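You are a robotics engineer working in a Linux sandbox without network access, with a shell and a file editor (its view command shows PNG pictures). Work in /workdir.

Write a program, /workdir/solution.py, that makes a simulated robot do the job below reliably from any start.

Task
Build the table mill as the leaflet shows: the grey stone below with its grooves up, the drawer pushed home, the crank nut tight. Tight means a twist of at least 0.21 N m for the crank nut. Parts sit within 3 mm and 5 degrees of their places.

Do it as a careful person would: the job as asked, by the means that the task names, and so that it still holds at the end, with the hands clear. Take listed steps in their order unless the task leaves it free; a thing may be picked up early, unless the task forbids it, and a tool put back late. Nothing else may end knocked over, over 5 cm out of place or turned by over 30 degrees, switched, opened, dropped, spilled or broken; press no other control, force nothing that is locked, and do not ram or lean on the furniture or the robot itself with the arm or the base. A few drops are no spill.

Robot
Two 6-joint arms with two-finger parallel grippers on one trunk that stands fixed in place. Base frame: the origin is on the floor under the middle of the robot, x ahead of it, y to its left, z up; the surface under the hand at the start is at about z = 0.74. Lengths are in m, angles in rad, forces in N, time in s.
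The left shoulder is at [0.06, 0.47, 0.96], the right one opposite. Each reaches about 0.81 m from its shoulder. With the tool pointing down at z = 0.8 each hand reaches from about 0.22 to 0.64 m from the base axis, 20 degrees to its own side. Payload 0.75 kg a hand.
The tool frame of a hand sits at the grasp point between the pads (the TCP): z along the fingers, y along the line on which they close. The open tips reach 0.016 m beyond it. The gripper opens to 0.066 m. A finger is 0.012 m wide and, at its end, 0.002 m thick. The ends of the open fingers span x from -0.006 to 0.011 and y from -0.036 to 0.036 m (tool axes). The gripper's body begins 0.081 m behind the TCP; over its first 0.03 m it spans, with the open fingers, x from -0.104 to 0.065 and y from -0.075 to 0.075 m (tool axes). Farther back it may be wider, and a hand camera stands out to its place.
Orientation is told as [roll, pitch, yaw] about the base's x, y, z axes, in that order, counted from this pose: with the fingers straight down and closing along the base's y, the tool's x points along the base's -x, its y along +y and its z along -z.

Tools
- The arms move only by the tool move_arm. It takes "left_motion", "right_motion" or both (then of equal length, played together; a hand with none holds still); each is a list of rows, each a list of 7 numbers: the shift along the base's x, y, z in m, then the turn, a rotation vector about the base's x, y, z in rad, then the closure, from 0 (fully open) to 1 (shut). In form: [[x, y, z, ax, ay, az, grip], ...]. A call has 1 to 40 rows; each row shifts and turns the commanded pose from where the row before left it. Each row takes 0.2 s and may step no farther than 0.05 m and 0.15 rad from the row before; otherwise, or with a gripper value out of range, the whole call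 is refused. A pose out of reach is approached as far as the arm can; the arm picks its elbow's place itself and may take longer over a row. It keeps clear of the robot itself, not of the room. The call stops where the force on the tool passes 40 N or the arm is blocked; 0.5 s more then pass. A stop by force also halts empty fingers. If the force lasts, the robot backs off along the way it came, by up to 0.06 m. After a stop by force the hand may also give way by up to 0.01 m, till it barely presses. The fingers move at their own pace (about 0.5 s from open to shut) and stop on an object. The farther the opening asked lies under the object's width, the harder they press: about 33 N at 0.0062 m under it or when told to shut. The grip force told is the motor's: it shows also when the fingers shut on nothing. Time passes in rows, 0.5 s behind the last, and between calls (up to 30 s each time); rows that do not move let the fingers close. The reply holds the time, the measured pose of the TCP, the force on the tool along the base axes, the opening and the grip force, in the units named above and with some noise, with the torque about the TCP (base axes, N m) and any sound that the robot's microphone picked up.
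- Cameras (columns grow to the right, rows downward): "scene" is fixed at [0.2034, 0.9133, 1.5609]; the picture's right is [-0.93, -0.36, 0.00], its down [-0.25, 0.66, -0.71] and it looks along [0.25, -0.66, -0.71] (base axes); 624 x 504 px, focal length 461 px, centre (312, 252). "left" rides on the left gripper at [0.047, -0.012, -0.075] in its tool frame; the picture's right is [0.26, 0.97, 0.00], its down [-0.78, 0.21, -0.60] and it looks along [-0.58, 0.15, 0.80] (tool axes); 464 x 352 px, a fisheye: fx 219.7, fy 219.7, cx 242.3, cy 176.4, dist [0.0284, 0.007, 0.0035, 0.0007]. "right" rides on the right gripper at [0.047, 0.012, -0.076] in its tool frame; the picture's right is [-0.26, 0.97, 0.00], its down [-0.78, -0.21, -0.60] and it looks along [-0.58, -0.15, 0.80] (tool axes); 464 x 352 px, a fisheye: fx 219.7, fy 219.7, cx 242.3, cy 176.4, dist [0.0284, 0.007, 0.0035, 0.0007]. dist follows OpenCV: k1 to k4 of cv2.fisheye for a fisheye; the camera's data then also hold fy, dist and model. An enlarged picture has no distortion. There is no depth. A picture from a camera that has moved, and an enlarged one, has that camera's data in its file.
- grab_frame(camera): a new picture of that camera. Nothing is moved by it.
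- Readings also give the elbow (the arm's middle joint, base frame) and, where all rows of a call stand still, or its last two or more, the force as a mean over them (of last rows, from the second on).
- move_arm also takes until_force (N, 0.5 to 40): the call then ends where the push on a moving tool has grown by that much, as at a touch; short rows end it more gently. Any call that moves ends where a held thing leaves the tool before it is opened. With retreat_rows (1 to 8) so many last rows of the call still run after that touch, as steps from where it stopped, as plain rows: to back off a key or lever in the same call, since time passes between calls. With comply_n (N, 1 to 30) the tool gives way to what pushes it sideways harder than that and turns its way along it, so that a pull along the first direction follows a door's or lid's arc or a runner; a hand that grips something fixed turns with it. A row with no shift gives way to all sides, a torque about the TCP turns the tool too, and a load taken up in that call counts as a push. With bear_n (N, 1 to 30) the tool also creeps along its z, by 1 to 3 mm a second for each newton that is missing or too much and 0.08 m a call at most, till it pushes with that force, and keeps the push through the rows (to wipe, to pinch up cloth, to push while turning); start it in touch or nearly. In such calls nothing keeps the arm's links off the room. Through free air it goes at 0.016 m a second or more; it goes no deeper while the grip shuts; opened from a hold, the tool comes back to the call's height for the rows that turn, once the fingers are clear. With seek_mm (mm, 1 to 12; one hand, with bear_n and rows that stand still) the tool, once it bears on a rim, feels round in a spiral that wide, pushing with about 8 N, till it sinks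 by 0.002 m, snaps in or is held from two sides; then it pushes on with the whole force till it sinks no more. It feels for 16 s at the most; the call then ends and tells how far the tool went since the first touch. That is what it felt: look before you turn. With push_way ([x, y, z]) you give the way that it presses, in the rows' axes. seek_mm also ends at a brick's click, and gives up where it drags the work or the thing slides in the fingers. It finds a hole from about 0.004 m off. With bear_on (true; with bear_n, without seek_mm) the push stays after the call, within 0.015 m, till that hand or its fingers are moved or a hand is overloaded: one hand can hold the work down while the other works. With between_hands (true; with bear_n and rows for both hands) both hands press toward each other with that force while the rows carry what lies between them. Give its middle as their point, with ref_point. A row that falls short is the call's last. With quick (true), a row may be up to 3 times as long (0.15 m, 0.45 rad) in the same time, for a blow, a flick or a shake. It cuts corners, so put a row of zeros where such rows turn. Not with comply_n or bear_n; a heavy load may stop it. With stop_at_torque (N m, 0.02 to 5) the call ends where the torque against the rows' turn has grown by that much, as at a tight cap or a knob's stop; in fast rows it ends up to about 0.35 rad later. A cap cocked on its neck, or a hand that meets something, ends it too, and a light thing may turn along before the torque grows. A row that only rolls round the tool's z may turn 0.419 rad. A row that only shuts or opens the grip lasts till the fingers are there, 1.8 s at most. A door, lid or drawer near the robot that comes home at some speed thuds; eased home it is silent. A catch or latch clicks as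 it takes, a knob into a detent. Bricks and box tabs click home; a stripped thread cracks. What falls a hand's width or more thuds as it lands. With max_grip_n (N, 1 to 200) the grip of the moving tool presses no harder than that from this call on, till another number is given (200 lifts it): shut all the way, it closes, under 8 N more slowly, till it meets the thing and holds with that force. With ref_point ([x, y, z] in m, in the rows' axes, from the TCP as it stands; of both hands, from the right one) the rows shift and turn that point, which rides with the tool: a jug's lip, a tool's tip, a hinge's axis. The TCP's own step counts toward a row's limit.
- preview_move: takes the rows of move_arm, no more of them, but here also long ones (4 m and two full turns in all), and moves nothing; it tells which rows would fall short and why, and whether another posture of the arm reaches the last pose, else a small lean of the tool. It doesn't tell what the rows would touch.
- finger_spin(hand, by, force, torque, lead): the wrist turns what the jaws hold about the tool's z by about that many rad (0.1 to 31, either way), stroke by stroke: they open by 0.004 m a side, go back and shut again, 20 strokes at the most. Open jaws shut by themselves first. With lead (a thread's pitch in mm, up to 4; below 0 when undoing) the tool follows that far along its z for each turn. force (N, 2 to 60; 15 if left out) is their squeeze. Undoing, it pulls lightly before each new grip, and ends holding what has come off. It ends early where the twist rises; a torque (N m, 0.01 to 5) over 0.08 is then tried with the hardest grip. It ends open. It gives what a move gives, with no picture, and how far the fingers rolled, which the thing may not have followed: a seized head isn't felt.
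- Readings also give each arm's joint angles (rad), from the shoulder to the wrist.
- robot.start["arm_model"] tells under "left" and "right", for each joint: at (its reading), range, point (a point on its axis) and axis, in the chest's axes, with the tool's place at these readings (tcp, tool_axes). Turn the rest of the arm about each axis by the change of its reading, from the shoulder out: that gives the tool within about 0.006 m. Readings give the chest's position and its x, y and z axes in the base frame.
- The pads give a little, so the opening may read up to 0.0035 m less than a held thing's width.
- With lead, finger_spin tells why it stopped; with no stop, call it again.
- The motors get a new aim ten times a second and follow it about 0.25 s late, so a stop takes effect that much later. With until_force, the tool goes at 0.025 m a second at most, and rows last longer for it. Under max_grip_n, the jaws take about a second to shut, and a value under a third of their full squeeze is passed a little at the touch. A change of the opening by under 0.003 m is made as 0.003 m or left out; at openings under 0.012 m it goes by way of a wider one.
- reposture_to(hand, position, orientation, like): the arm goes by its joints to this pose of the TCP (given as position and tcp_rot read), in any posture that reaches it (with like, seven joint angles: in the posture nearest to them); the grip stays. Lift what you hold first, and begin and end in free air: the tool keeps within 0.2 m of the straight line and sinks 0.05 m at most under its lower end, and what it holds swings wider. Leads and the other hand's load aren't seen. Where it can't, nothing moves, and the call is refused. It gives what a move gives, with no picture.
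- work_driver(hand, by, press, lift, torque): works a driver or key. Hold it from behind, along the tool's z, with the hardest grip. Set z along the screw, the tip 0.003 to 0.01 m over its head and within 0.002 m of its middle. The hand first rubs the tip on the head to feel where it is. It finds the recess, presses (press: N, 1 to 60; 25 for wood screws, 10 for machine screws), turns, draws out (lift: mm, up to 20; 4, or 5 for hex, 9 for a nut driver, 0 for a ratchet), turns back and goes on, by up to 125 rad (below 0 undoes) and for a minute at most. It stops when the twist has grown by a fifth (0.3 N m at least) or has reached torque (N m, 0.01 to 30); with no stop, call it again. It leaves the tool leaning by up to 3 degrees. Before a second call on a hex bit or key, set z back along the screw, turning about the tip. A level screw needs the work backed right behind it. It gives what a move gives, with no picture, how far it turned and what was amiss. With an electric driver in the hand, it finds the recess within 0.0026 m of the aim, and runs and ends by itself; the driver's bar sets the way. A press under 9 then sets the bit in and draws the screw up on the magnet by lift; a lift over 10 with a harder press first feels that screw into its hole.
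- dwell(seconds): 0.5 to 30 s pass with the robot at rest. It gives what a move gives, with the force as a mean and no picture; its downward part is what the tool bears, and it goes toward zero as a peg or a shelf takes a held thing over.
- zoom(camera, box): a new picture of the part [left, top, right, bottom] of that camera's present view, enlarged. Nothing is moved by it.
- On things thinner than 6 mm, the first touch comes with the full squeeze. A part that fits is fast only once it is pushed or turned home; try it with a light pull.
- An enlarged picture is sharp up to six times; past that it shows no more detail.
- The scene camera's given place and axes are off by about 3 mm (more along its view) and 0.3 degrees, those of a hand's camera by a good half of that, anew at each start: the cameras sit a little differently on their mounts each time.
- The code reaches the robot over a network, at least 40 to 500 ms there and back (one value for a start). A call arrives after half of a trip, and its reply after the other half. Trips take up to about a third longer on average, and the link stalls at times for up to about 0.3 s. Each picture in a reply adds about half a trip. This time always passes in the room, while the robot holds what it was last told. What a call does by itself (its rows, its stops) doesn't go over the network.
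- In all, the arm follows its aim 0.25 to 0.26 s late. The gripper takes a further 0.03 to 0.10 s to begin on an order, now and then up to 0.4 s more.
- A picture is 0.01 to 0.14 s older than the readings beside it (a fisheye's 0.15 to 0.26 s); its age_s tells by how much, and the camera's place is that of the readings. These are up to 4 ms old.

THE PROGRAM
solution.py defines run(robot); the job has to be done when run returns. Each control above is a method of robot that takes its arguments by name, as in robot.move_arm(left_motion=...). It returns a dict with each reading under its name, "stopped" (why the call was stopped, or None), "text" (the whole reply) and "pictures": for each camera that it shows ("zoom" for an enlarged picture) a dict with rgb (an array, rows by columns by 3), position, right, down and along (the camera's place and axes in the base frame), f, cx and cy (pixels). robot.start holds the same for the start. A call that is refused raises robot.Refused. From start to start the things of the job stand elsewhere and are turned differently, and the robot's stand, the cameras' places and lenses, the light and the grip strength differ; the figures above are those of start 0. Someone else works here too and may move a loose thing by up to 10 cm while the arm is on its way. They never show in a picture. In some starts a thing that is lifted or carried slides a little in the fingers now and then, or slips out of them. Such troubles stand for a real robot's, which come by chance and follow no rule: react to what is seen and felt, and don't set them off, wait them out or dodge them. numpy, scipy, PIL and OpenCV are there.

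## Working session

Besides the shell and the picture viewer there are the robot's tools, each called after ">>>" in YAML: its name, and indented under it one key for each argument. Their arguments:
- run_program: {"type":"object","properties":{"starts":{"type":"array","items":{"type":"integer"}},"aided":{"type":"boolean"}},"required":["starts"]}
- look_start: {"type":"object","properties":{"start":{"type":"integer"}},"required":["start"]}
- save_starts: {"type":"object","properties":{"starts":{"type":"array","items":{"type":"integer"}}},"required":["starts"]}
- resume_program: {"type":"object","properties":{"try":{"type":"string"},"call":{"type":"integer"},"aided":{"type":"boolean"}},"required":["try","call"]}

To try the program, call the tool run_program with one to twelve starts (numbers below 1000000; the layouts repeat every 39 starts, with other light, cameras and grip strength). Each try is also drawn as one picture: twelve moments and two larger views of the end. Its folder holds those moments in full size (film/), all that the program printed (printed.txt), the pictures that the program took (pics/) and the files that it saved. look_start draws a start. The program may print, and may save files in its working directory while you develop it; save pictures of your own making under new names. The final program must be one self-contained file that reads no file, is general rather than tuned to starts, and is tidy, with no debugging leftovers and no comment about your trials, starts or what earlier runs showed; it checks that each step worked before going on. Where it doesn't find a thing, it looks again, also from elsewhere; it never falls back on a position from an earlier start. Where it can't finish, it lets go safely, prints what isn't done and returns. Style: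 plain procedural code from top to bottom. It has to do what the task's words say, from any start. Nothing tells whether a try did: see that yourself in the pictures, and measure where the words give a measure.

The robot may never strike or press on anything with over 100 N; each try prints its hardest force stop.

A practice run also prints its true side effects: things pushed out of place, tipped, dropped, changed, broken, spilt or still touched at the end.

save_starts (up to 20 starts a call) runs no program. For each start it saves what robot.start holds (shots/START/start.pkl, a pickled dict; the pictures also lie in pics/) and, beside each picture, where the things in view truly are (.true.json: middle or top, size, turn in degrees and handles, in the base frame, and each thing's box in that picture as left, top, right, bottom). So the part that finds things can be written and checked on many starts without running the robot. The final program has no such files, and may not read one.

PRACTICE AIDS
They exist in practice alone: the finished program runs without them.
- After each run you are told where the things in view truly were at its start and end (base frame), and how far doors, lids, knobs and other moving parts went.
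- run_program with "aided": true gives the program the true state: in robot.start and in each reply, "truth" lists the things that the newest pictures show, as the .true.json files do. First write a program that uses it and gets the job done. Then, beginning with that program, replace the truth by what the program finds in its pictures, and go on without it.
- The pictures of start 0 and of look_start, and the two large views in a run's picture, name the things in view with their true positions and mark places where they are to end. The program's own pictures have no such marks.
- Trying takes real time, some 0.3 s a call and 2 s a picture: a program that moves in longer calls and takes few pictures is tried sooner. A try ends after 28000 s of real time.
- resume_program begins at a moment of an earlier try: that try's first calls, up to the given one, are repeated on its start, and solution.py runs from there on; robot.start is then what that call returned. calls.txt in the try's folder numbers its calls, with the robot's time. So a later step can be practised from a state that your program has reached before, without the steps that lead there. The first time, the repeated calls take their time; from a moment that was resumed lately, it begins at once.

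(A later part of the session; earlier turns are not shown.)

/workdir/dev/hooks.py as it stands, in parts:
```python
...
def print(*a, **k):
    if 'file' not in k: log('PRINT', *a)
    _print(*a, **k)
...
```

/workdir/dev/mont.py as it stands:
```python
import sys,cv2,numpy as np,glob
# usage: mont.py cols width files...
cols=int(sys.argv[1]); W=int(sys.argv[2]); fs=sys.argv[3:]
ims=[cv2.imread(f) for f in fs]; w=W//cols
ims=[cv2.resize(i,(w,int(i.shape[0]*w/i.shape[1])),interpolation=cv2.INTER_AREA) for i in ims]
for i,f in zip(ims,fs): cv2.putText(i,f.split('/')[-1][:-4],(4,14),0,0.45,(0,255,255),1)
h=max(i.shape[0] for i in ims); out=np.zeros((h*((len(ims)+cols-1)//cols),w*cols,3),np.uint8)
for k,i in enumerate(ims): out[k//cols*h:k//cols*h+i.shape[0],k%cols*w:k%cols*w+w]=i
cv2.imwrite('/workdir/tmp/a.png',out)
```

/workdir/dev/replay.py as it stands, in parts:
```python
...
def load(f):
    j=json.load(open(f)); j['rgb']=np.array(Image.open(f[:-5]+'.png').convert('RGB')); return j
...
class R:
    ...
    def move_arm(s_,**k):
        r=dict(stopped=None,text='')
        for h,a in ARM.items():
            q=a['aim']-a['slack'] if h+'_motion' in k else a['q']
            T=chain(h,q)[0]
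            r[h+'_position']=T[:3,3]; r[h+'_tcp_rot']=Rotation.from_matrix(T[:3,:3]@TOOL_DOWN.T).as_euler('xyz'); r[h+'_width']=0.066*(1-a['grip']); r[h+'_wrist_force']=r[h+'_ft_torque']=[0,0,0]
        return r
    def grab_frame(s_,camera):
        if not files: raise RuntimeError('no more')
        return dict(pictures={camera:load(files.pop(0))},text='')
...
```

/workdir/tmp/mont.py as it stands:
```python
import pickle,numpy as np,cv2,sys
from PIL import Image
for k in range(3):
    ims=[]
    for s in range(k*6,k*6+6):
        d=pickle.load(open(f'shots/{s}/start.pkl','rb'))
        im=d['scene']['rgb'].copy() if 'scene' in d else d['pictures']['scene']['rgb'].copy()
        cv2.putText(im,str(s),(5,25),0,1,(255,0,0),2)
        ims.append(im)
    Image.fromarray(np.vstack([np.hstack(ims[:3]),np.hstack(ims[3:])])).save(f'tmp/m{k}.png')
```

```bash
cd /workdir && cat > tmp/last.py <<'E'
import sys,glob,json,os,numpy as np
# list scene zooms that look at the mill (whole-mill inspection pictures)
for s in sys.argv[1:]:
    out=[]
    for f in sorted(glob.glob(f'runs/054_start{s}/pics/*_zoom.json'),key=lambda f:int(os.path.basename(f).split('_')[0])):
        j=json.load(open(f))
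        if j['position'][2]>1.4: out.append((os.path.basename(f)[:-5],round(j['f'])))
    fl=out[-1][1]
    print(s,[n for n,f in out if abs(f-fl)<0.02*fl])
E
python3 tmp/last.py 210 213 211 212
```

```text
210 ['136_zoom', '194_zoom', '278_zoom', '343_zoom', '396_zoom', '453_zoom', '583_zoom', '639_zoom', '708_zoom', '839_zoom', '897_zoom', '978_zoom', '1057_zoom', '1125_zoom', '1224_zoom', '1292_zoom', '1563_zoom']
213 ['007_zoom', '140_zoom', '199_zoom', '277_zoom', '336_zoom', '392_zoom', '449_zoom', '515_zoom', '599_zoom', '671_zoom', '790_zoom', '851_zoom', '955_zoom', '968_zoom', '970_zoom', '1056_zoom', '1203_zoom', '1263_zoom', '1314_zoom', '1566_zoom']
211 ['007_zoom', '182_zoom', '244_zoom', '315_zoom', '394_zoom', '448_zoom', '507_zoom', '567_zoom', '626_zoom', '739_zoom', '799_zoom', '860_zoom', '976_zoom', '1057_zoom', '1144_zoom', '1165_zoom', '1167_zoom', '1234_zoom', '1285_zoom', '1598_zoom']
212 ['134_zoom', '193_zoom', '202_zoom', '361_zoom', '370_zoom', '431_zoom', '440_zoom', '462_zoom', '537_zoom', '593_zoom', '644_zoom', '703_zoom', '757_zoom', '878_zoom', '939_zoom', '1017_zoom', '1095_zoom', '1164_zoom', '1213_zoom', '1269_zoom', '1558_zoom']
```

```bash
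cd /workdir && r=runs/054_start; python3 dev/mont.py 4 1600 ${r}210/pics/{583,897,1057,1563}_zoom.png ${r}213/pics/{515,851,1056,1566}_zoom.png ${r}211/pics/976_zoom.png ${r}211/pics/1588_right.png ${r}212/pics/1017_zoom.png ${r}212/pics/1548_right.png
```

```text
(no output)
```

View /workdir/tmp/a.png

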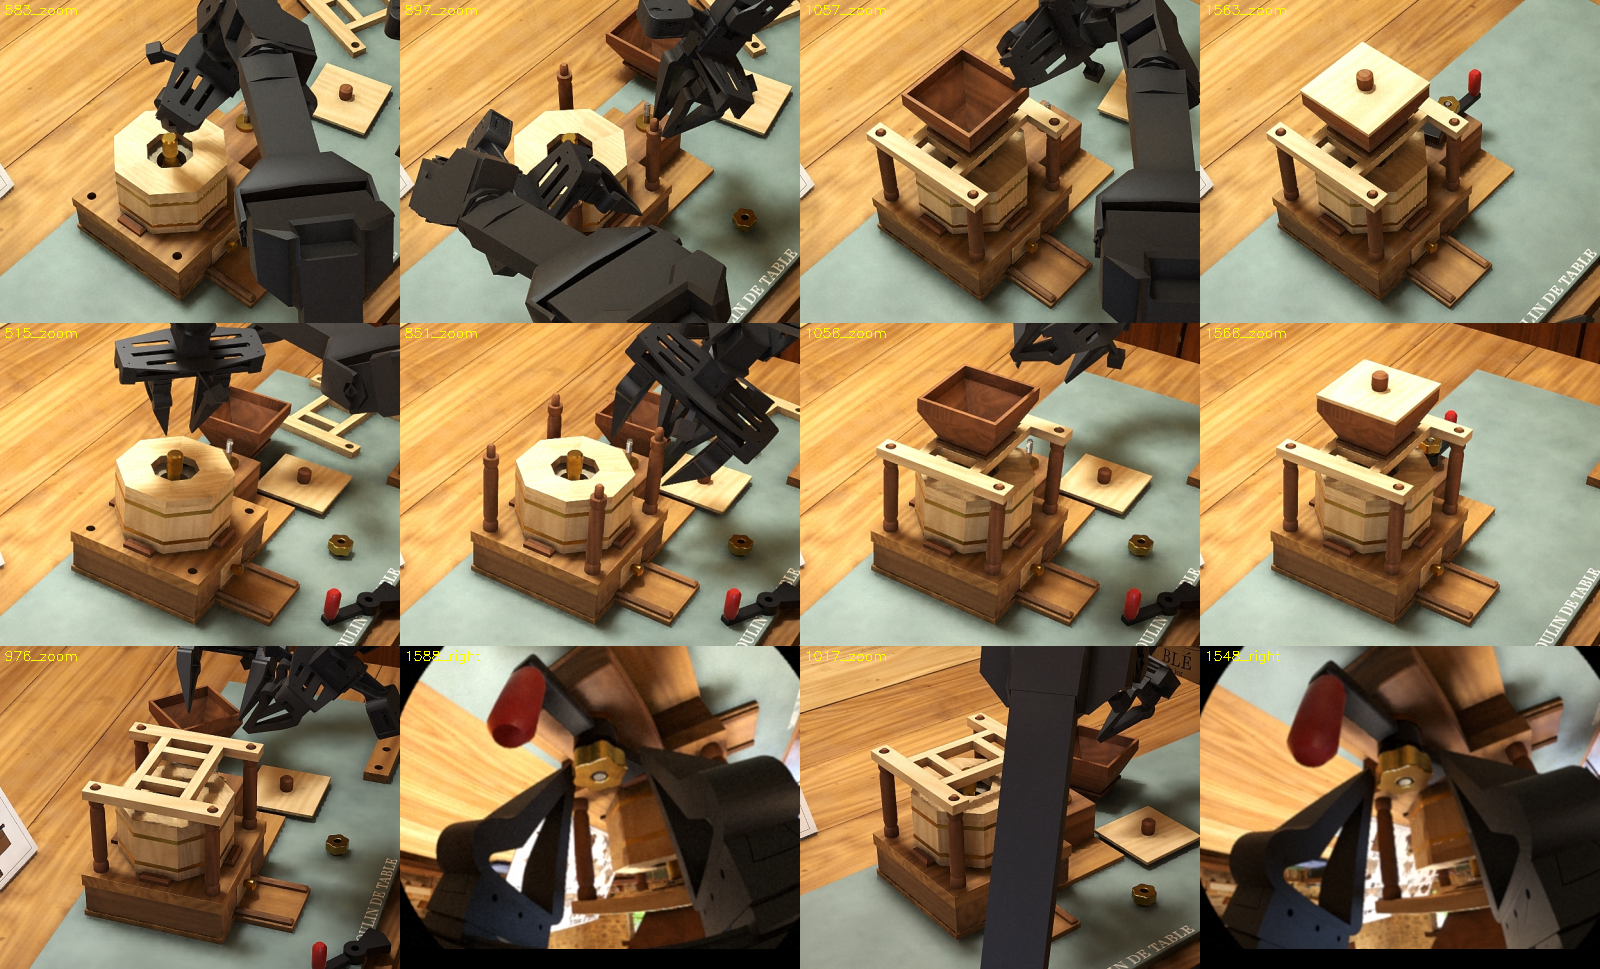

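```bash
cd /workdir && cat dev/hooks.py | head -120; ls dev tmp | head -150; grep -il "twist\|wring" runs/05[23]*/log.txt | head
```

```text
# ---- development hooks
import os, sys, time, pickle, copy, traceback
os.makedirs('dbg', exist_ok=True)
np.set_printoptions(precision=1, suppress=True, linewidth=200)
cv2.setNumThreads(1)
DEV = dict(n=0, t=0.0, log=open('log.txt', 'w'), depth=0, k=0, cpu=time.process_time())
def fmt(x): return '[' + ' '.join(f'{v:.1f}'.replace('-0.0', '0').replace('.0', '') for v in x) + ']' if isinstance(x, np.ndarray) and x.ndim == 1 else str(x)
def log(*a):
    DEV['log'].write(f"[{DEV['n']} {DEV['t']:.0f} {time.process_time() - DEV['cpu']:.0f}]" + ' ' * DEV['depth'] + ' ' + ' '.join(' '.join(map(fmt, a)).split()) + '\n'); DEV['log'].flush()
class Proxy:
    def __init__(s, r): s.r = r; s.start = r.start; s.Refused = r.Refused
    def __getattr__(s, name):
        f = getattr(s.r, name)
        def call(**k):
            r = f(**k); DEV['n'] += 1; DEV['t'] = r.get('t', DEV['t'])
            if name not in ('grab_frame', 'zoom'):
                DEV['g'] = max(r['left_gripper_force'], r['right_gripper_force'])
                extra = [l for l in r['text'].split('\n') if l and not l.startswith(('t:', 'left_', 'right_', 'chest')) and 'joints allow' not in l and 'stops so far' not in l]
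                if extra or r['stopped']: log('REPLY', r['stopped'], extra)
            if DEV.get('until', 1e9) < DEV['t']: raise RuntimeError('time')
            return r
        return call
def traced(name, show=None, state=False):
    f = globals()[name]
    def g(*a, **k):
        if state: save_state(name)
        log('>', name, *[x for x in a if isinstance(x, (str, float, int))]); DEV['depth'] += 1
        try: r = f(*a, **k)
        except Setback as e: log('! Setback', e); raise
        finally: DEV['depth'] -= 1
        if show: log('<', name, show(r, *a, **k))
        return r
    globals()[name] = g
def flat(t): return [y for x in t for y in flat(x)] if isinstance(t, tuple) else [t]
def quiet(name, show):
    f = globals()[name]
    def g(*a, **k):
        n = DEV['n']; r = f(*a, **k); log(name, f"({DEV['n'] - n})", *flat(show(r, *a, **k))); return r
    globals()[name] = g
def save_state(tag):
    rig = {k: v for k, v in RIG.items() if k not in ('robot', 'scene')}
    slim = lambda p: {k: v for k, v in p.items() if k in ('T', 'f', 'dist', 'c', 'valid', 'robot') and k != 'robot'}
    pickle.dump(dict(ARM={h: dict(a, lens=slim(a['lens'])) for h, a in ARM.items()}, PLACE=PLACE, RIG=dict(rig, scene=slim(RIG['scene']))), open(f"dbg/state_{DEV['n']}.pkl", 'wb'))
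def overlay(pic, bodies, others, tag, crop=None):
    im = np.clip(255 * (pic['rgb'] / 255) ** 0.8, 0, 255).astype(np.uint8)
    im = cv2.resize(im, None, fx=2, fy=2, interpolation=cv2.INTER_CUBIC)
    for B, O, col in ((others, bodies, (0, 200, 255)), (bodies, others, (0, 255, 0))):
        if B:
            u = ((project(pic, outline(pic, B, O, gap=2, most=1500)[0]) + .5) * 2).astype(int)
            ok = (u[:, 0] >= 0) & (u[:, 1] >= 0) & (u[:, 0] < im.shape[1]) & (u[:, 1] < im.shape[0]); im[u[ok, 1], u[ok, 0]] = col
    if pic.get('camera') != 'scene': im = im[::-1, ::-1]
    cv2.imwrite(f"dbg/{DEV['n']:04d}_{tag}_{pic.get('camera')}.jpg", im[..., ::-1], [1, 85])
_picture = picture
def picture(d): return dict(_picture(d), rgb=d['rgb'])
_align = align
def align(*a, **k):
    DEV['fit'] = _align(*a, **k); return DEV['fit']
_measure = measure
def measure(name, pics, prior, *a, **k):
    T0 = PLACE[name]; c = MESH[kind(name)]['centre']; r = _measure(name, pics, prior, *a, **k); T = PLACE[name]
    each = [refine([p], [(MESH[kind(name)], T)], all_but(name), apply(T0, c), prior * 1e-3, np.zeros(prior.shape[1]), (1,), 300) for p in pics]
    score = sum(e['support'] for e in each) / max(1, sum(e['count'] for e in each))
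    log('measure', name, r, f"score {score:.2f}", ' '.join(f"{p['camera'][0]}:{e['score']:.2f}/{e['count']}" for p, e in list(zip(pics, each))[:4]), 'moved', difference(T @ pose(c), T0 @ pose(c)) * 1e3)
    if DRAW or not r or score < 0.52:
        for p in pics[:3]: overlay(p, [(MESH[kind(name)], T)], all_but(name), name)
    if name in STEPS and norm((T - seat_of(name))[:2, 3]) < 0.01: log('  OFF', name, difference(T, seat_of(name))[:5] * 1e3, 'yaw', round(np.degrees(wrap(heading((inv(seat_of(name)) @ T)[:3, 0]), 2 * np.pi / FOLD[kind(name)])), 1), holder(name) or 'free')
    return r
_calibrate = calibrate
def calibrate(pic, *a):
    h = pic['camera']; T0 = tool_pose(h); r = _calibrate(pic, *a); f = DEV['fit']
    log('calibrate', h, r, f"score {f['score']:.2f}/{f['count']}", difference(tool_pose(h), T0) * 1e3, 'r', ARM[h]['error'][12:] * 1e3)
    if not r: overlay(pic, all_but(), [], 'cal')
    return r
_send = send
def send(hand, aims, rest=0, **o):
    r = _send(hand, aims, rest, **o); a = ARM[hand]
    print(hand, a['held'], *np.r_[a['q'], a['aim'], a['slack'], a['wrench'], a['width']].round(4), file=DEV.setdefault('j', open('joints.txt', 'a')), flush=True)
    return r
def tilt_of(T): return round(np.degrees(np.arccos(-T[2, 2])))
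DRAW = False
quiet('settle', lambda r, h, T, within=0, point=(0, 0, 0), *a, **k: (h, miss(h, T, point) * 1e3))
quiet('slide', lambda r, h, T, stride=0, push=0, point=(0, 0, 0), *a, **k: (h, f'left {r * 1e3:.1f}', miss(h, T, point) * 1e3, ARM[h]['wrench'][:3]))
quiet('travel', lambda r, h, T: (h, miss(h, T, (0, 0, 0)) * 1e3))
quiet('relax', lambda r, h, *a: (h, ARM[h]['wrench'][:3]))
quiet('set_opening', lambda r, h, w, **k: (h, f"{w * 1e3:.1f} -> {ARM[h]['width'] * 1e3:.1f}"))
quiet('calibrate_mount', lambda r, h, s: (h, difference(ARM[h]['mount'], ARM[h]['told_mount']) * 1e3, DEV['fit']['score']))
quiet('plan_fetching', lambda r, name, *a: (name, round(r[0], 1), r[1] and (r[1]['hand'], 'tilt', tilt_of(PLACE[name] @ r[1]['G']), 'camz', round((PLACE[name] @ r[1]['G'])[2, 0], 2), 'w', round(r[1]['width'] * 1e3, 1), 'at', r[1]['G'][:3, 3] * 1e3)))
_check_base = check_base
def check_base():
    T = PLACE['base']; r = _check_base(); log('check_base', f"{DEV['fit']['score']:.2f}/{DEV['fit']['count']}", difference(PLACE['base'], T)[[0, 1, 5]] * 1e3); return r
_accept = accept
def accept(found, least=0.4):
    _accept(found, least)
    for name in sorted({f[2] for f in found}):
        if name not in PLACE or max(f[0] for f in found if f[2] == name) < 0.5: log('finds', name, name in PLACE, *[f"{s:.2f}@{(apply(T, MESH[kind(name)]['centre'])[:2] * 1e3).round()}" for s, T, n in sorted(found, key=lambda f: -f[0]) if n == name][:5])
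for _n in ('survey', 'take', 'hand_over', 'set_down', 'push_drawer', 'tighten', 'turn_crank', 'clear_runners', 'take_stock', 'put_away'): traced(_n, state=_n != 'survey')
quiet('all_in_place', lambda r: r)
quiet('plan_strokes', lambda r: (r[0], 'tilt', tilt_of(r[1]), 'az', round(np.degrees(heading(r[1][:3, 2]))), 'camz', round(r[1][2, 0], 2)))
_follow = follow
def follow(hand, path, rest=0, **o):
    _follow(hand, path, rest, **o); a = ARM[hand]
    if rest == 2: log('swing', len(path), 'az', round(np.degrees(heading(tool_pose(hand)[:3, 2]))), 'TZ', round((a['wrench'][3:] + np.cross((tool_pose(hand) - PLACE['nut'])[:3, 3], a['wrench'][:3]))[2], 2), 'w', round(a['width'] * 1e3, 1), 'g', DEV.get('g'), (tool_pose(hand) - PLACE['nut'])[:3, 3] * 1e3, a['wrench'][:3])
traced('mount', state=True)
_print = print
def print(*a, **k):
    if 'file' not in k: log('PRINT', *a)
    _print(*a, **k)
QUIET = True
_run = run
def run(robot):
    try: (main if 'main' in globals() else _run)(Proxy(robot))
    except Exception: log(traceback.format_exc()); _print(traceback.format_exc()[-300:])
    import resource; save_state('end'); log('END', 'MB', resource.getrusage(0).ru_maxrss // 1024)
def restore(robot, path):
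    s = pickle.load(open(path, 'rb')); ARM.update(s['ARM']); PLACE.update(s['PLACE']); RIG.update(mounted=[], lost={}, whim=0.0, friction=[0.14]); RIG.update(s['RIG'], robot=robot); DEV['n'] = int(path.split('_')[-1][:-4])
dev:
ctx.sh
e1.py
e2.py
e3.py
e4.py
e5.py
e6.py
e7.py
e8.py
e9.py
env.py
env2.py
hooks.py
lib0.py
mock.py
models0.py
mont.py
par.json
photo.py
pics.py
r1.py
replay.py
sub.py
surv.py
tools.py

tmp:
a.png
b.png
b0.png
b1.png
b1.py
b2.py
base_new.txt
base_old.txt
c1.py
c2.py
c3.py
c31.py
cal22.pkl
cal5.pkl
cal7.pkl
carve.py
carve2.py
cg.py
cg2.py
cm.py
cy.py
cyc.py
d1.py
d19.py
d2.py
d3.py
d4.py
droop.py
e1.py
ed.py
f1.py
g.py
g2.py
h.py
h1.pkl
h1.py
h2.py
h3.py
h31.py
h31b.py
hits.pkl
insp.py
insp2.py
j.py
j.txt
j1.py
j2.py
j3.py
j4.py
k1.py
k2.py
k3.py
k4.py
knob.pkl
last.py
leaf.png
leafR.png
leaf_s.png
lz.py
m0.png
m1.png
m1.py
m2.png
m2.py
m3.py
mc.py
mc1.txt
mc2.txt
mem.txt
mont.py
mover.py
o1
o2
occ.pkl
p1.py
p2.py
p3.py
p31.py
p43.py
p48.py
p58.py
pd.py
pd2.py
re_start100
re_start113
re_start126
re_start139
re_start14
re_start15
re_start16
re_start178
re_start23
re_start39
rel.py
rob.py
rob0.png
rob1.png
rob2.png
rob3.png
rob4.png
rob5.png
s1.py
s100.png
s113.png
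s126.png
s139.png
s14.png
s165.png
s178.png
s2.py
s204.png
sag.py
sag2.py
sag3.py
sc.pkl
sd.py
sl.py
solution_054.py
src_0728
src_0930
src_0945
src_1330
```

```bash
cd /workdir && cat runs/054_start206/printed.txt; tail -75 runs/054_start206/calls.txt | tr '\n' ';'; echo; tail -60 runs/054_start207/calls.txt | tr '\n' ';'
```

```text
Trying anew: the left arm stopped in row 3 (left hand): the force on the tool passed its limit at 40 N (the readings are from after the stop).
Trying anew: the left arm stopped in row 3 (left hand): the force on the tool passed its limit at 40 N (the readings are from after the stop).
Trying anew: the left arm stopped in row 2 (left hand): the force on the tool passed its limit at 40 N (the readings are from after the stop).
Trying anew: the left arm stopped in row 6 (left hand): the force on the tool passed its limit at 40 N (the readings are from after the stop).
The mill is built and its nut is tight.
1915 3108.5 s move_arm;1916 3111.3 s move_arm;1917 3111.6 s zoom;1918 3112.1 s grab_frame;1919 3114.6 s move_arm;1920 3117.4 s move_arm;1921 3118.6 s move_arm;1922 3121.4 s move_arm;1923 3123.2 s move_arm;1924 3125.9 s move_arm;1925 3127.1 s move_arm;1926 3129.9 s move_arm;1927 3131.7 s move_arm;1928 3134.5 s move_arm;1929 3135.5 s move_arm;1930 3138.3 s move_arm;1931 3139.9 s move_arm;1932 3142.7 s move_arm;1933 3143.8 s move_arm;1934 3146.7 s move_arm;1935 3146.9 s zoom;1936 3147.4 s grab_frame;1937 3149.9 s move_arm;1938 3152.7 s move_arm;1939 3153.9 s move_arm;1940 3156.7 s move_arm;1941 3158.5 s move_arm;1942 3161.8 s move_arm;1943 3162.9 s move_arm;1944 3165.7 s move_arm;1945 3167.3 s move_arm;1946 3170.1 s move_arm;1947 3171.3 s move_arm;1948 3174.1 s move_arm;1949 3175.7 s move_arm;1950 3178.5 s move_arm;1951 3179.5 s move_arm;1952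 3182.3 s move_arm;1953 3182.6 s zoom;1954 3183.1 s grab_frame;1955 3185.6 s move_arm;1956 3188.4 s move_arm;1957 3189.6 s move_arm;1958 3192.3 s move_arm;1959 3193.9 s move_arm;1960 3196.7 s move_arm;1961 3198.2 s move_arm;1962 3201.0 s move_arm;1963 3201.3 s zoom;1964 3201.8 s grab_frame;1965 3203.9 s move_arm;1966 3205.5 s move_arm;1967 3207.1 s move_arm;1968 3208.7 s move_arm;1969 3210.2 s move_arm;1970 3211.8 s move_arm;1971 3213.4 s move_arm;1972 3215.0 s move_arm;1973 3216.6 s move_arm;1974 3217.8 s move_arm;1975 3218.1 s zoom;1976 3221.1 s move_arm;1977 3221.3 s zoom;1978 3221.8 s grab_frame;1979 3223.7 s move_arm;1980 3224.7 s move_arm;1981 3226.1 s move_arm;1982 3227.4 s move_arm;1983 3229.2 s move_arm;1984 3238.1 s move_arm;1985 3241.5 s move_arm;1986 3248.0 s move_arm;1987 3248.3 s zoom;1988 3250.6 s move_arm;1989 3251.9 s move_arm;
1398 2175.6 s move_arm;1399 2177.3 s move_arm;1400 2180.3 s move_arm;1401 2180.6 s zoom;1402 2181.1 s grab_frame;1403 2184.2 s move_arm;1404 2186.9 s move_arm;1405 2188.8 s move_arm;1406 2191.6 s move_arm;1407 2193.7 s move_arm;1408 2196.5 s move_arm;1409 2198.5 s move_arm;1410 2201.2 s move_arm;1411 2203.5 s move_arm;1412 2206.8 s move_arm;1413 2208.4 s move_arm;1414 2211.2 s move_arm;1415 2212.8 s move_arm;1416 2215.6 s move_arm;1417 2217.2 s move_arm;1418 2219.9 s move_arm;1419 2220.2 s zoom;1420 2220.8 s grab_frame;1421 2223.9 s move_arm;1422 2226.7 s move_arm;1423 2228.8 s move_arm;1424 2231.5 s move_arm;1425 2233.8 s move_arm;1426 2236.6 s move_arm;1427 2238.2 s move_arm;1428 2241.0 s move_arm;1429 2241.2 s zoom;1430 2241.8 s grab_frame;1431 2243.9 s move_arm;1432 2245.5 s move_arm;1433 2247.1 s move_arm;1434 2248.7 s move_arm;1435 2250.2 s move_arm;1436 2251.8 s move_arm;1437 2253.4 s move_arm;1438 2255.0 s move_arm;1439 2256.6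 s move_arm;1440 2257.6 s move_arm;1441 2257.8 s zoom;1442 2260.8 s move_arm;1443 2261.1 s zoom;1444 2261.6 s grab_frame;1445 2263.5 s move_arm;1446 2264.5 s move_arm;1447 2265.9 s move_arm;1448 2267.3 s move_arm;1449 2268.9 s move_arm;1450 2270.3 s move_arm;1451 2272.1 s move_arm;1452 2273.6 s move_arm;1453 2277.4 s move_arm;1454 2283.5 s move_arm;1455 2283.7 s zoom;1456 2285.6 s move_arm;1457 2287.0 s move_arm;
```

```bash
cd /workdir && for d in runs/04[67]_* runs/05[23]_*; do [ -f $d/log.txt ] || continue; n=$(grep -n "swing 2 " $d/log.txt | wc -l); [ $n -gt 0 ] || continue; fr=$(grep "swing 8" $d/log.txt | awk '{for(i=1;i<=NF;i++){if($i=="TZ")t=$(i+1); if($i=="w")w=$(i+1)} if(w<33)print t}' | sort -n | awk '{a[NR]=$1}END{print a[int(NR/4)+1], a[NR]}'); echo "$(basename $d) fr=$fr | $(grep "swing 2 " $d/log.txt | awk '{for(i=1;i<=NF;i++)if($i=="TZ")printf "%s ",$(i+1)}') | $(grep 'OFF nut' $d/log.txt | tail -3 | awk '{printf "%s ",$(NF-1)}')"; done
```

```text
046_start41 fr=0.11 0.19 | -0.05 0.13 0.19 0.22 0.28 0.34 0.43 0.6  | -29.1 -27.5 -2.0 
046_start44 fr=0.1 0.22 | 0.26 0.05 0.07 -0.0 0.04 0.18 0.21 0.29 0.4 0.5  | -29.0 -29.0 -16.9 
046_start46 fr=0.12 0.22 | 0.08 -0.01 -0.06 0.18 0.28 0.37 0.41 0.42 0.51  | 2.9 -1.5 -1.3 
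046_start52 fr=0.11 0.27 | 0.05 -0.09 -0.12 0.1 0.38 0.39 0.46 0.54  | 3.4 -5.1 -1.7 
046_start54 fr=0.12 0.2 | 0.06 -0.02 -0.16 0.11 0.34 0.35 0.47 0.5  | 30.0 -7.1 -4.1 
046_start56 fr=0.13 0.22 | 0.18 0.19 0.24 0.32 0.45 0.43 0.54  | -24.6 26.3 0.1 
046_start57 fr=0.12 0.25 | 0.04 -0.04 -0.11 0.32 0.29 0.45 0.59  | 29.3 -0.4 -3.9 
046_start59 fr=0.15 0.22 | 0.04 -0.12 0.28 0.33 0.42 0.28 0.49 0.59  | 27.6 2.7 -2.2 
047_start60 fr=0.12 0.2 | 0.05 -0.16 -0.12 0.17 0.29 0.44 0.48 0.55  | -28.7 -5.1 -4.1 
047_start63 fr=0.1 0.2 | 0.03 0.04 -0.11 -0.01 0.29 0.37 0.35 0.37 0.62  | -29.9 1.7 -10.7 
047_start64 fr=0.13 0.2 | 0.21 0.26 0.25 0.29 0.38 0.41 0.5 0.54  | 14.6 29.7 4.3 
047_start67 fr=0.15 0.42 | 0.03 -0.02 0.0 0.44 0.49 0.51  | -25.9 -1.5 -5.4 
047_start68 fr=0.12 0.21 | 0.1 0.03 -0.02 0.38 0.45 0.51  | 21.9 3.0 -1.2 
047_start69 fr=0.13 0.2 | 0.15 0.09 0.26 0.4 0.35 0.44 0.57  | 27.9 8.6 2.5 
047_start72 fr=0.12 0.21 | 0.24 0.34 0.32 0.3 0.4 0.63  | 26.0 -27.7 2.7 
047_start74 fr=0.11 0.18 | 0.14 0.08 0.19 0.27 0.28 0.32 0.41 0.6  | -27.5 -20.7 5.2 
047_start75 fr=0.11 0.17 | 0.05 0.0 0.01 0.1 0.32 0.36 0.42 0.48 0.53  | 27.5 -6.5 -2.9 
047_start76 fr=0.11 0.37 | 0.1 -0.09 -0.04 0.22 0.17 0.41 0.39 0.4 0.45 0.37 0.41 0.3 0.06 0.13 0.02 -0.05 0.03 0.29 0.68  | -6.1 -9.2 -13.8 
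047_start77 fr=0.1 0.18 | 0.17 0.16 0.1 0.14 0.11 0.08 0.06 0.12 0.05 0.12 0.14 0.18 0.19 0.15 0.16 0.16 0.06 0.12 0.05 0.12 0.11 0.1 0.15 0.18 0.27 0.29 0.29 0.4 0.55  | -23.0 -10.3 -26.8 
052_start101 fr=0.09 0.19 | 0.04 -0.07 0.08 0.25 0.33 0.41 0.37 0.19 0.43 0.49  | -0.5 -0.4 -13.7 
052_start105 fr=0.08 0.19 | 0.08 -0.07 -0.1 0.32 0.44 0.48  | -0.7 -0.7 -10.6 
052_start106 fr=0.12 0.18 | 0.2 0.2 0.19 0.25 0.3 0.37 0.37 0.46 0.42 0.39 0.41 0.24 0.14 0.12 -0.07 -0.04 0.12 0.45 0.51  | 6.2 -6.9 -14.3 
052_start108 fr=0.11 0.21 | 0.09 -0.04 0.18 0.33 0.39 0.39 0.39 0.52  | 3.8 -1.4 -15.7 
052_start110 fr=0.12 0.17 | -0.01 -0.08 0.21 0.28 0.26 0.39 0.51 0.56  | 28.7 1.2 -14.3 
052_start112 fr=0.13 0.19 | 0.13 0.17 0.14 0.14 0.12 0.1 0.08 0.15 0.12 0.08 0.11 0.16 0.05 0.27 0.29 0.34 0.38 0.53  | -28.7 -29.2 -14.5 
052_start87 fr=0.1 0.25 | 0.21 0.16 -0.07 -0.13 0.26 0.38 0.6  | -8.1 -8.6 -16.9 
052_start89 fr=0.08 0.27 | 0.33 0.26 0.22 -0.02 -0.12 -0.04 0.1 0.35 0.47  | -6.5 -10.0 -12.9 
052_start97 fr=0.12 0.2 | -0.08 -0.0 0.26 0.42 0.52  | -1.6 -1.6 -5.4 
053_start107 fr=0.12 0.24 | -0.04 -0.12 0.18 0.36 0.44 0.48  | -6.5 -2.7 -7.5 
053_start109 fr=0.11 0.23 | 0.03 -0.09 -0.08 0.31 0.36 0.44 0.61  | -3.1 -0.8 -12.1 
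053_start121 fr=0.08 0.23 | 0.23 0.17 0.04 0.04 0.05 0.39 0.4 0.53  | 2.6 -6.8 -13.7 
053_start81 fr=0.13 0.25 | 0.14 -0.02 -0.02 -0.13 0.2 0.45 0.47 0.66  | -5.9 -6.7 -16.6 
053_start86 fr=0.09 0.22 | 0.33 0.17 0.17 0.12 0.07 -0.04 0.0 0.23 0.31 0.37 0.4 0.26 0.31 0.22 0.21 0.18 0.09 0.05 -0.01 -0.02 0.24 0.37 0.36 0.34 0.26 0.17 0.04 0.11 -0.06 -0.08 -0.01 0.18 0.38 0.39 0.31 0.15 0.26 0.22 0.09 -0.09 0.01 0.08 0.22 0.41 0.39 0.37  | -11.5 -13.0 -11.9 
053_start94 fr=0.09 0.15 | 0.14 0.11 0.14 0.09 0.09 0.12 0.06 0.08 0.1 0.08 0.08 0.13 0.06 0.08 0.09 0.04 0.1 0.09 0.08 0.07 0.07 0.1 0.12 0.1 0.09 0.1 0.08 0.06 0.04 0.1 0.09 0.1 0.09 0.13 0.07 0.29 0.27 0.37 0.37  | -27.7 29.7 -8.9 
```

```bash
cd /workdir && for d in runs/047_* runs/05[23]_*; do [ -f $d/log.txt ] || continue; grep -q "swing 2 " $d/log.txt || continue; a=$(awk '/> tighten/{t=1} t&&/OFF nut/{print $(NF-1); n++; if(n==2)exit}' $d/log.txt | tr '\n' ' '); echo "$(basename $d) placed $a | end $(grep 'OFF nut' $d/log.txt | tail -1 | awk '{printf "%s ",$(NF-1)}') base $(grep -c check_base $d/log.txt)"; done; grep -l -i "nut" dev/e*.py tmp/*.py | tr '\n' ' '; tail -42 runs/053_start107/log.txt | cut -c1-170
```

```text
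047_start60 placed 3.5 3.7  | end -4.1  base 33
047_start63 placed 0.2 1.3  | end -10.7  base 34
047_start64 placed 2.3 3.1  | end 4.3  base 34
047_start67 placed 0.9 3.1  | end -5.4  base 33
047_start68 placed 2.3 2.6  | end -1.2  base 32
047_start69 placed 1.6 2.4  | end 2.5  base 43
047_start72 placed 0.9 1.5  | end 2.7  base 33
047_start74 placed -0.2 2.5  | end 5.2  base 37
047_start75 placed 0.4 0.9  | end -2.9  base 34
047_start76 placed 1.3 2.9  | end -13.8  base 37
047_start77 placed -0.7 2.1  | end -26.8  base 38
052_start101 placed 1.1 3.3  | end -13.7  base 36
052_start105 placed 2.2 3.4  | end -10.6  base 35
052_start106 placed 1.6 2.3  | end -14.3  base 39
052_start108 placed 3.0 2.6  | end -15.7  base 42
052_start110 placed 1.9 2.7  | end -14.3  base 39
052_start112 placed 2.0 2.6  | end -14.5  base 37
052_start87 placed 0.4 2.5  | end -16.9  base 35
052_start89 placed -0.3 -1.7  | end -12.9  base 39
052_start97 placed 3.5 4.5  | end -5.4  base 34
053_start107 placed 1.3 2.6  | end -7.5  base 37
053_start109 placed 1.2 1.4  | end -12.1  base 33
053_start121 placed 1.1 -1.2  | end -13.7  base 37
053_start81 placed 0.8 2.0  | end -16.6  base 33
053_start86 placed -3.3 -1.7  | end -11.9  base 44
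053_start94 placed 2.6 3.3  | end -8.9  base 42
dev/e4.py dev/e6.py tmp/cg.py tmp/cg2.py tmp/cm.py tmp/d4.py tmp/h.py tmp/solution_054.py tmp/t3.py [1581 2802 357]  OFF crank [0.5 -0.3 0.6 -0.8 3.9] yaw -0.7 free
[1582 2807 357]  set_opening (1) right 0.0 -> 28.5
[1583 2810 357]  REPLY stopped in row 5 (right hand): the held thing left the tool; the commanded pose is now the measured one ['stopped in row 5 (right hand): the held t
[1584 2811 357]  set_opening (1) right 38.0 -> 38.6
[1585 2814 357]  swing 8 az 68 TZ -0.11 w 38.6 g 0.2 [-1.8 -1.7 26.7] [-14.4 -9.1 0.6]
[1586 2816 357]  set_opening (1) right 0.0 -> 28.6
[1587 2820 357]  swing 8 az 23 TZ 0.24 w 29.8 g 6.0 [-4.9 -1.2 25.2] [-12 -12.4 -1.1]
[1588 2821 357]  set_opening (1) right 38.0 -> 37.8
[1589 2824 357]  swing 8 az 68 TZ -0.1 w 37.8 g 0.1 [-2.9 -0.9 26.8] [-13.8 -8.8 0.3]
[1590 2824 357]  check_base 0.70/700 [0 0.1 -0.1]
[1591 2824 357]  calibrate right True score 0.58/700 [0.5 -0.1 0.1 -1.5 -0.5 0.9] r [0.4 -0.1 0.1 -1.5 -0.5 0.9]
[1591 2824 357]  measure nut True score 0.63 r:0.63/145 moved [-0.1 0.1 0.2 0 0 66.3]
[1591 2824 357]  OFF nut [-0.3 -0.4 -6.7 0 0] yaw -2.7 free
[1591 2824 358]  measure crank True score 0.51 r:0.51/300 moved [0 0 0 0 0 -1]
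[1591 2824 358]  OFF crank [0.5 -0.3 0.6 -0.8 3.9] yaw -0.8 free
[1592 2827 358]  settle (1) right [-1.3 0.3 -0.9 -0.4 -2.5 -8.5]
[1593 2828 358]  set_opening (1) right 0.0 -> 27.8
[1594 2830 358]  swing 2 az 64 TZ -0.04 w 27.2 g 33.2 [-0.4 -2.4 26.9] [10.9 7.4 0.9]
[1595 2832 358]  swing 2 az 59 TZ -0.12 w 25.9 g 32.5 [-0.1 -1.5 26.9] [12.9 9.6 -0.3]
[1596 2834 358]  swing 2 az 55 TZ 0.18 w 25.3 g 33.1 [-0.2 -0.8 26.6] [14 10.6 -0.6]
[1597 2835 358]  swing 2 az 51 TZ 0.36 w 25.3 g 33.3 [-0.8 -1 26.7] [11.2 8.4 -1.2]
[1598 2837 358]  swing 2 az 47 TZ 0.44 w 25.3 g 33.3 [-0.7 -0.7 26.6] [12.1 8.9 0.4]
[1599 2839 358]  swing 2 az 43 TZ 0.48 w 25.3 g 32.8 [-0.9 -0.5 26.5] [12.1 8.6 0.3]
[1600 2840 358]  set_opening (1) right 38.0 -> 38.2
[1601 2840 358]  check_base 0.68/700 [0.1 0 0.7]
[1602 2844 358]  swing 8 az 67 TZ -0.16 w 38.2 g 0.1 [-0.4 -6 23.8] [-13.4 -8.9 0.6]
[1603 2844 358]  check_base 0.69/700 [0 0 0.2]
[1604 2844 358]  calibrate right True score 0.59/700 [0.3 0.1 -0.2 -0.7 -0.7 1.1] r [0.4 0.1 -0.2 -0.8 -0.7 1.1]
[1604 2844 359]  measure nut True score 0.53 r:0.53/137 moved [0.2 -0.1 0 0 0 -83.3]
[1604 2844 359]  OFF nut [-0.1 -0.6 -6.8 0 0] yaw -7.5 free
[1604 2844 359]  measure crank True score 0.46 r:0.46/300 moved [0 0 0 0 0 0.4]
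[1604 2844 359]  OFF crank [0.5 -0.3 0.6 -0.9 3.9] yaw -0.8 free
[1605 2847 359]  set_opening (1) right 38.0 -> 38.2
[1606 2848 359]  set_opening (1) right 38.0 -> 38.2
[1609 2853 359]  slide (3) right left 1.0 [0.3 0 1.1 11.2 -9.4 -3.4] [14.4 10.4 -2]
[1611 2856 359]  slide (2) right left -2.0 [-1.1 -0.8 -2.4 15.2 -17.7 -9] [4.7 4.8 -3.3]
[1612 2861 359] travel (1) left [-0.2 -0.3 4.5 -12.2 -11.8 5.1]
[1613 2868 359] travel (1) right [-1.2 0.1 -1.5 -4.6 -4.8 7.8]
[1615 2870 360] travel (1) left [-0.6 1 -1.5 2 -1.1 -2.5]
[1616 2872 360] travel (1) right [0.4 -0.2 1.3 0.9 4.5 -2.1]
[1616 2872 360] PRINT The mill is built and its nut is tight.
[1616 2872 360] END MB 381
```

```bash
cd /workdir && cat dev/e4.py | head -70; echo ------; cat dev/e6.py | head -60; ls -d runs/* | sed 's/_start.*//' | uniq -c | tr '\n' ' '; grep -h "TIGHT =" tmp/src_*/75_finish.py; ls -d tmp/src_*
```

```text
def show(tag, hand):
    ok = measure('nut', views('nut', hand), spread_of([0.5 * MM, 0.5 * MM, 1 * MM], [0.01, 0.01, 0.25]), enough=0)
    X = inv(PLACE['base']) @ PLACE['nut']
    log('NUT', tag, ok, X[:3, 3] * 1e3, 'yaw', round(np.degrees(heading(X[:3, 0])), 1))
def main(robot):
    G = inv(pickle.load(open('/workdir/runs/027_start0/dbg/state_1143.pkl', 'rb'))['ARM']['right']['in_hand'])
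    restore(robot, '/workdir/runs/029_start0/dbg/state_1339.pkl')
    hand = 'right'; arm = ARM[hand]; point = inv(G)[:3, 3]
    stud = PLACE['base'] @ pose([0, -0.14, 0])
    G = pose(R=rot_z(-heading(G[:3, 2]))) @ G
    def tool(a): return shifted(stud @ pose(R=rot_z(a * DEG)), UP * (PLACE['nut'][2, 3] - stud[2, 3])) @ G
    def tz(): 
        w = arm['wrench']; return (w[3:] + np.cross(tool_pose(hand)[:3, 3] - PLACE['nut'][:3, 3], w[:3]))[2]
    def step(a):
        follow(hand, np.linspace(arm['q'], joints_for(hand, tool(a)), 3)[1:], 2)
        log('arc', a, 'az', round(np.degrees(heading(tool_pose(hand)[:3, 2])), 1), 'TZ', round(tz(), 2), miss(hand, tool(a), point) * 1e3, arm['wrench'] * [1, 1, 1, 100, 100, 100], round(arm['width'] * 1e3, 1))
    set_opening(hand, 0.039)
    for a in (75, 70, 65, 60, 55, 50, 45, 40, 35): step(a)
    for k in range(3):
        follow(hand, [joints_for(hand, tool(a)) for a in np.linspace(35, 80, 7)[1:]], 1)
        settle(hand, tool(80), 1 * MM, point, 4, 0.03)
        show('open', hand)
        set_opening(hand, 0); show('shut', hand)
        for a in (75, 70, 65, 60, 55, 50, 45, 40, 35):
            step(a); show(a, hand); PLACE['nut'] = PLACE['nut'] @ pose(R=rot_z(-3 * DEG))
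            if tz() > 1.2: return
        set_opening(hand, 0.039); show('let go', hand)
------
def main(robot):
    restore(robot, '/workdir/runs/025_start0/dbg/state_1098.pkl')
    RIG['mounted'] = list(STEPS)[:-1]
    persist(mount, 'nut'); RIG['mounted'].append('nut'); persist(tighten)
    for hand in ARM: travel(hand, home(hand))
      1 runs/030       1 runs/031       4 runs/032       1 runs/033       8 runs/034      10 runs/036       9 runs/037       1 runs/038       1 runs/039       9 runs/040       1 runs/041       1 runs/042       1 runs/043       1 runs/044       1 runs/045      10 runs/046      12 runs/047       1 runs/048       1 runs/049       1 runs/050       2 runs/051      10 runs/052      12 runs/053      10 runs/054 TIGHT = 0.30        # the twist that is put on the nut, N m; the task asks for 0.21
TIGHT = 0.30        # the twist that is put on the nut, N m; the task asks for 0.21
TIGHT = 0.34        # the twist that is put on the nut, N m; the task asks for 0.21
TIGHT = 0.34        # the twist that is put on the nut, N m; the task asks for 0.21
TIGHT = 0.34        # the twist that is put on the nut, N m; the task asks for 0.21
TIGHT = 0.34        # the twist that is put on the nut, N m; the task asks for 0.21
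TIGHT = 0.34        # the twist that is put on the nut, N m; the task asks for 0.21
tmp/src_0728
tmp/src_0930
tmp/src_0945
tmp/src_1330
tmp/src_1350
tmp/src_1650
tmp/src_1915
tmp/src_v1
```

```bash
cd /workdir && grep -il "crack\|strip" runs/*/log.txt runs/*/printed.txt 2>/dev/null | head; for d in runs/047_start74 runs/047_start77 runs/052_start108; do echo $d; grep -n "TIGHT =" $d/solution.py; grep "swing 2\|OFF nut\|OFF crank" $d/log.txt | tail -16 | cut -c1-120; done
```

```text
runs/047_start74
1952:TIGHT = 0.34        # the twist that is put on the nut, N m; the task asks for 0.21
[1348 1987 309]  OFF nut [0 -0.3 -3.5 0 0] yaw 28.9 free
[1366 2021 310]  OFF nut [0.1 -0.3 -3.9 0 0] yaw -28.7 free
[1384 2058 311]  OFF nut [0 -0.3 -4.7 0 0] yaw 29.6 free
[1402 2094 312]  OFF nut [-0.1 -0.4 -5.2 0 0] yaw 29.6 free
[1420 2129 312]  OFF nut [0 0 -6 0 0] yaw -17.8 free
[1438 2166 313]  OFF nut [0.1 -0.2 -6.3 0 0] yaw -27.5 free
[1456 2201 314]  OFF nut [0 -0.2 -6.9 0 0] yaw -20.7 free
[1462 2211 315]  OFF nut [-0.1 -0.3 -6.8 0 0] yaw 5.2 free
[1467 2219 315]  swing 2 az 67 TZ 0.14 w 25.0 g 33.4 [-0.8 -2.3 25.7] [13.4 11.7 -0.5]
[1468 2220 315]  swing 2 az 63 TZ 0.08 w 25.0 g 33.3 [-1 -2.2 25.7] [10.8 9.7 -1]
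[1469 2222 315]  swing 2 az 59 TZ 0.19 w 25.0 g 33.0 [-1.1 -2.2 25.8] [12.8 11.1 -0.8]
[1470 2223 315]  swing 2 az 55 TZ 0.27 w 25.0 g 32.9 [-1.3 -2.1 25.8] [12.4 11.2 -0.8]
[1471 2225 315]  swing 2 az 51 TZ 0.28 w 25.0 g 33.8 [-1.7 -1.9 25.8] [7.1 5.6 -0.3]
[1472 2226 315]  swing 2 az 47 TZ 0.32 w 25.0 g 33.4 [-2.1 -1.9 25.9] [9.2 7.2 -2]
[1473 2228 315]  swing 2 az 43 TZ 0.41 w 25.0 g 32.8 [-2.3 -2 25.9] [2.5 0.8 -1]
[1474 2230 315]  swing 2 az 39 TZ 0.6 w 25.4 g 33.3 [-2.7 -2 25.9] [-8.4 -11.6 -1.2]
runs/047_start77
1952:TIGHT = 0.34        # the twist that is put on the nut, N m; the task asks for 0.21
[1472 1971 300]  swing 2 az 57 TZ 0.16 w 28.5 g 32.9 [-2.2 -3.5 25.6] [10.9 9.4 0.9]
[1473 1973 300]  swing 2 az 52 TZ 0.16 w 28.5 g 32.7 [-2.4 -3.1 25.6] [9.4 8.3 1]
[1474 1974 300]  swing 2 az 48 TZ 0.06 w 28.5 g 33.1 [-2.5 -2.9 25.5] [12 11 0]
[1475 1976 300]  swing 2 az 43 TZ 0.12 w 28.5 g 32.6 [-2.9 -2.7 25.5] [9.2 9.1 -0.8]
[1476 1977 300]  swing 2 az 39 TZ 0.05 w 28.1 g 32.9 [-3.7 -3.1 25.5] [-11.2 -11.9 0.1]
[1477 1978 300]  swing 2 az 35 TZ 0.12 w 25.4 g 32.7 [-3.8 -3.2 25.6] [-8.7 -9.4 -0.1]
[1478 1980 300]  swing 2 az 31 TZ 0.11 w 25.4 g 32.6 [-4.1 -2.9 25.4] [-13 -14.9 0.1]
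[1479 1981 300]  swing 2 az 26 TZ 0.1 w 25.4 g 33.0 [-4.3 -2.5 25.5] [-9.4 -10.9 -0.1]
[1484 1985 301]  OFF nut [0.1 0.3 -7.2 0 0] yaw -26.8 free
[1486 1988 301]  swing 2 az 67 TZ 0.15 w 25.4 g 33.2 [-1.2 -1.6 26.6] [14.3 12.7 -0.4]
[1487 1990 301]  swing 2 az 63 TZ 0.18 w 25.0 g 32.9 [-1.4 -1.5 26.5] [12.2 10.9 0.5]
[1488 1991 301]  swing 2 az 59 TZ 0.27 w 25.0 g 33.2 [-1.3 -1.3 26.4] [13 10.9 0.1]
[1489 1992 301]  swing 2 az 55 TZ 0.29 w 25.0 g 32.8 [-1.4 -1.2 26.5] [12.8 11.3 -0.8]
[1490 1994 301]  swing 2 az 51 TZ 0.29 w 25.0 g 33.1 [-1.9 -1.1 26.7] [13.9 12.7 -1.4]
[1491 1995 301]  swing 2 az 46 TZ 0.4 w 25.0 g 32.9 [-1.9 -1.2 26.7] [13.8 12.6 -1.5]
[1492 1996 301]  swing 2 az 43 TZ 0.55 w 25.4 g 33.1 [-2.2 -1.1 26.9] [8.9 8.2 -3.1]
runs/052_start108
1962:TIGHT = 0.34        # the twist that is put on the nut, N m; the task asks for 0.21
[1495 2164 405]  OFF nut [-0.2 -1.1 -5.9 0 0] yaw 23.4 free
[1495 2164 406]  OFF crank [0.1 -0.7 0.6 2.9 -5] yaw -0.3 free
[1513 2198 407]  OFF nut [-0.1 -1 -6.4 0 0] yaw 3.8 free
[1513 2198 407]  OFF crank [0.1 -0.7 0.6 2.9 -5] yaw -0.3 free
[1523 2216 408]  OFF nut [-0.2 -0.9 -6.5 0 0] yaw -1.4 free
[1523 2216 408]  OFF crank [0.1 -0.7 0.6 2.9 -5] yaw -0.2 free
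[1525 2219 408]  swing 2 az 63 TZ 0.09 w 27.3 g 19.5 [-0.4 -2.8 25.9] [12.8 10 -0.4]
[1526 2220 408]  swing 2 az 59 TZ -0.04 w 26.2 g 19.8 [-0.4 -2 25.8] [8.5 7 0.2]
[1527 2222 408]  swing 2 az 55 TZ 0.18 w 25.5 g 20.2 [-0.6 -1.9 25.7] [12.8 10.1 -0.9]
[1528 2223 408]  swing 2 az 51 TZ 0.33 w 25.2 g 19.7 [-1 -1.6 25.8] [10.5 8.5 -1.9]
[1529 2225 408]  swing 2 az 47 TZ 0.39 w 25.5 g 20.4 [-1.4 -1.7 25.8] [13.7 11.4 -2.2]
[1530 2226 408]  swing 2 az 43 TZ 0.39 w 25.5 g 19.6 [-1.8 -1.8 25.8] [4.6 3 -5.2]
[1531 2227 408]  swing 2 az 39 TZ 0.39 w 26.2 g 20.3 [-1.6 -1.3 26] [1.6 -0.4 0.3]
[1532 2229 408]  swing 2 az 35 TZ 0.52 w 26.9 g 19.9 [-2.1 -1.2 26.1] [-4.6 -6.7 0.1]
[1537 2233 409]  OFF nut [-0.1 -0.9 -6.6 0 0] yaw -15.7 free
[1537 2233 410]  OFF crank [0 -0.6 0.6 2.8 -5] yaw -0.2 free
```

```bash
cd /workdir && python3 -c "
import json;j=json.load(open('shots/0/pics/000_scene.true.json'));print(str(j)[:500])" ; cat > dev/twist_probe.py <<'E'
import numpy as np
def run(robot):
    H = 'right'
    def nut():
        r = robot.grab_frame(camera=H)
        t = r.get('truth')
        ts = t if isinstance(t, list) else [x for v in t.values() for x in (v if isinstance(v, list) else [v])]
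        return [{k: v for k, v in x.items() if 'turn' in k or k == 'middle'} for x in ts if 'crank' in str(x)[:60]]
    def mv(rows, **k):
        r = robot.move_arm(**{H + '_motion': rows}, **k)
        return r
    def tz(r): return r[H + '_ft_torque'][2]
    def sweep(tag, grip, sign, n, look, limit=9):
        for k in range(n):
            r = mv([[0, 0, 0, 0, 0, sign * np.radians(2), grip]] + [[0] * 6 + [grip]] * 4)
            print(tag, k, 'yaw', round(np.degrees(r[H + '_tcp_rot'][2]), 1), 'TZ', tz(r), 'F', r.get(H + '_mean force'), 'w', r[H + '_width'], r['stopped'] or '', [l for l in r['text'].split('\n') if 'sound' in l or 'hear' in l or 'micro' in l], nut() if look else '')
            if abs(tz(r)) > limit: return k + 1
        return n
    OPEN = 1 - 0.038 / 0.066
    print(nut())
    mv([[0, 0, 0.004, 0, 0, 0, OPEN]] * 2)
    sweep('base+', OPEN, -1, 18, False)
    sweep('base-', OPEN, 1, 18, False)
    mv([[0, 0, -0.004, 0, 0, 0, OPEN]] * 2)
    print(nut())
    mv([[0, 0, 0, 0, 0, 0, 1]], max_grip_n=200)
    print(nut())
    n = sweep('tight', 1, -1, 18, True, 0.75)
    sweep('undo', 1, 1, n + 14, True, 1.0)
    sweep('again', 1, -1, n + 14, True, 0.9)
E
cp dev/twist_probe.py solution.py
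```

```text
{'time_s': 0.0, 'things': [{'name': 'flour drawer', 'centre': [0.305, -0.043, 0.768], 'size': [0.052, 0.078, 0.032], 'yaw': 116.0, 'tilt': 0, 'foot_top_z': [0.752, 0.784], 'box': [394, 204, 427, 227]}, {'name': 'bed stone', 'centre': [0.597, 0.356, 0.764], 'size': [0.1, 0.1, 0.024], 'yaw': -52.0, 'tilt': 0, 'foot_top_z': [0.752, 0.776], 'box': [218, 276, 264, 316]}, {'name': 'mill spindle', 'centre': [0.35, 0.52, 0.784], 'size': [0.01, 0.01, 0.064], 'yaw': -90.0, 'tilt': 0, 'foot_top_z': [0.752,
```

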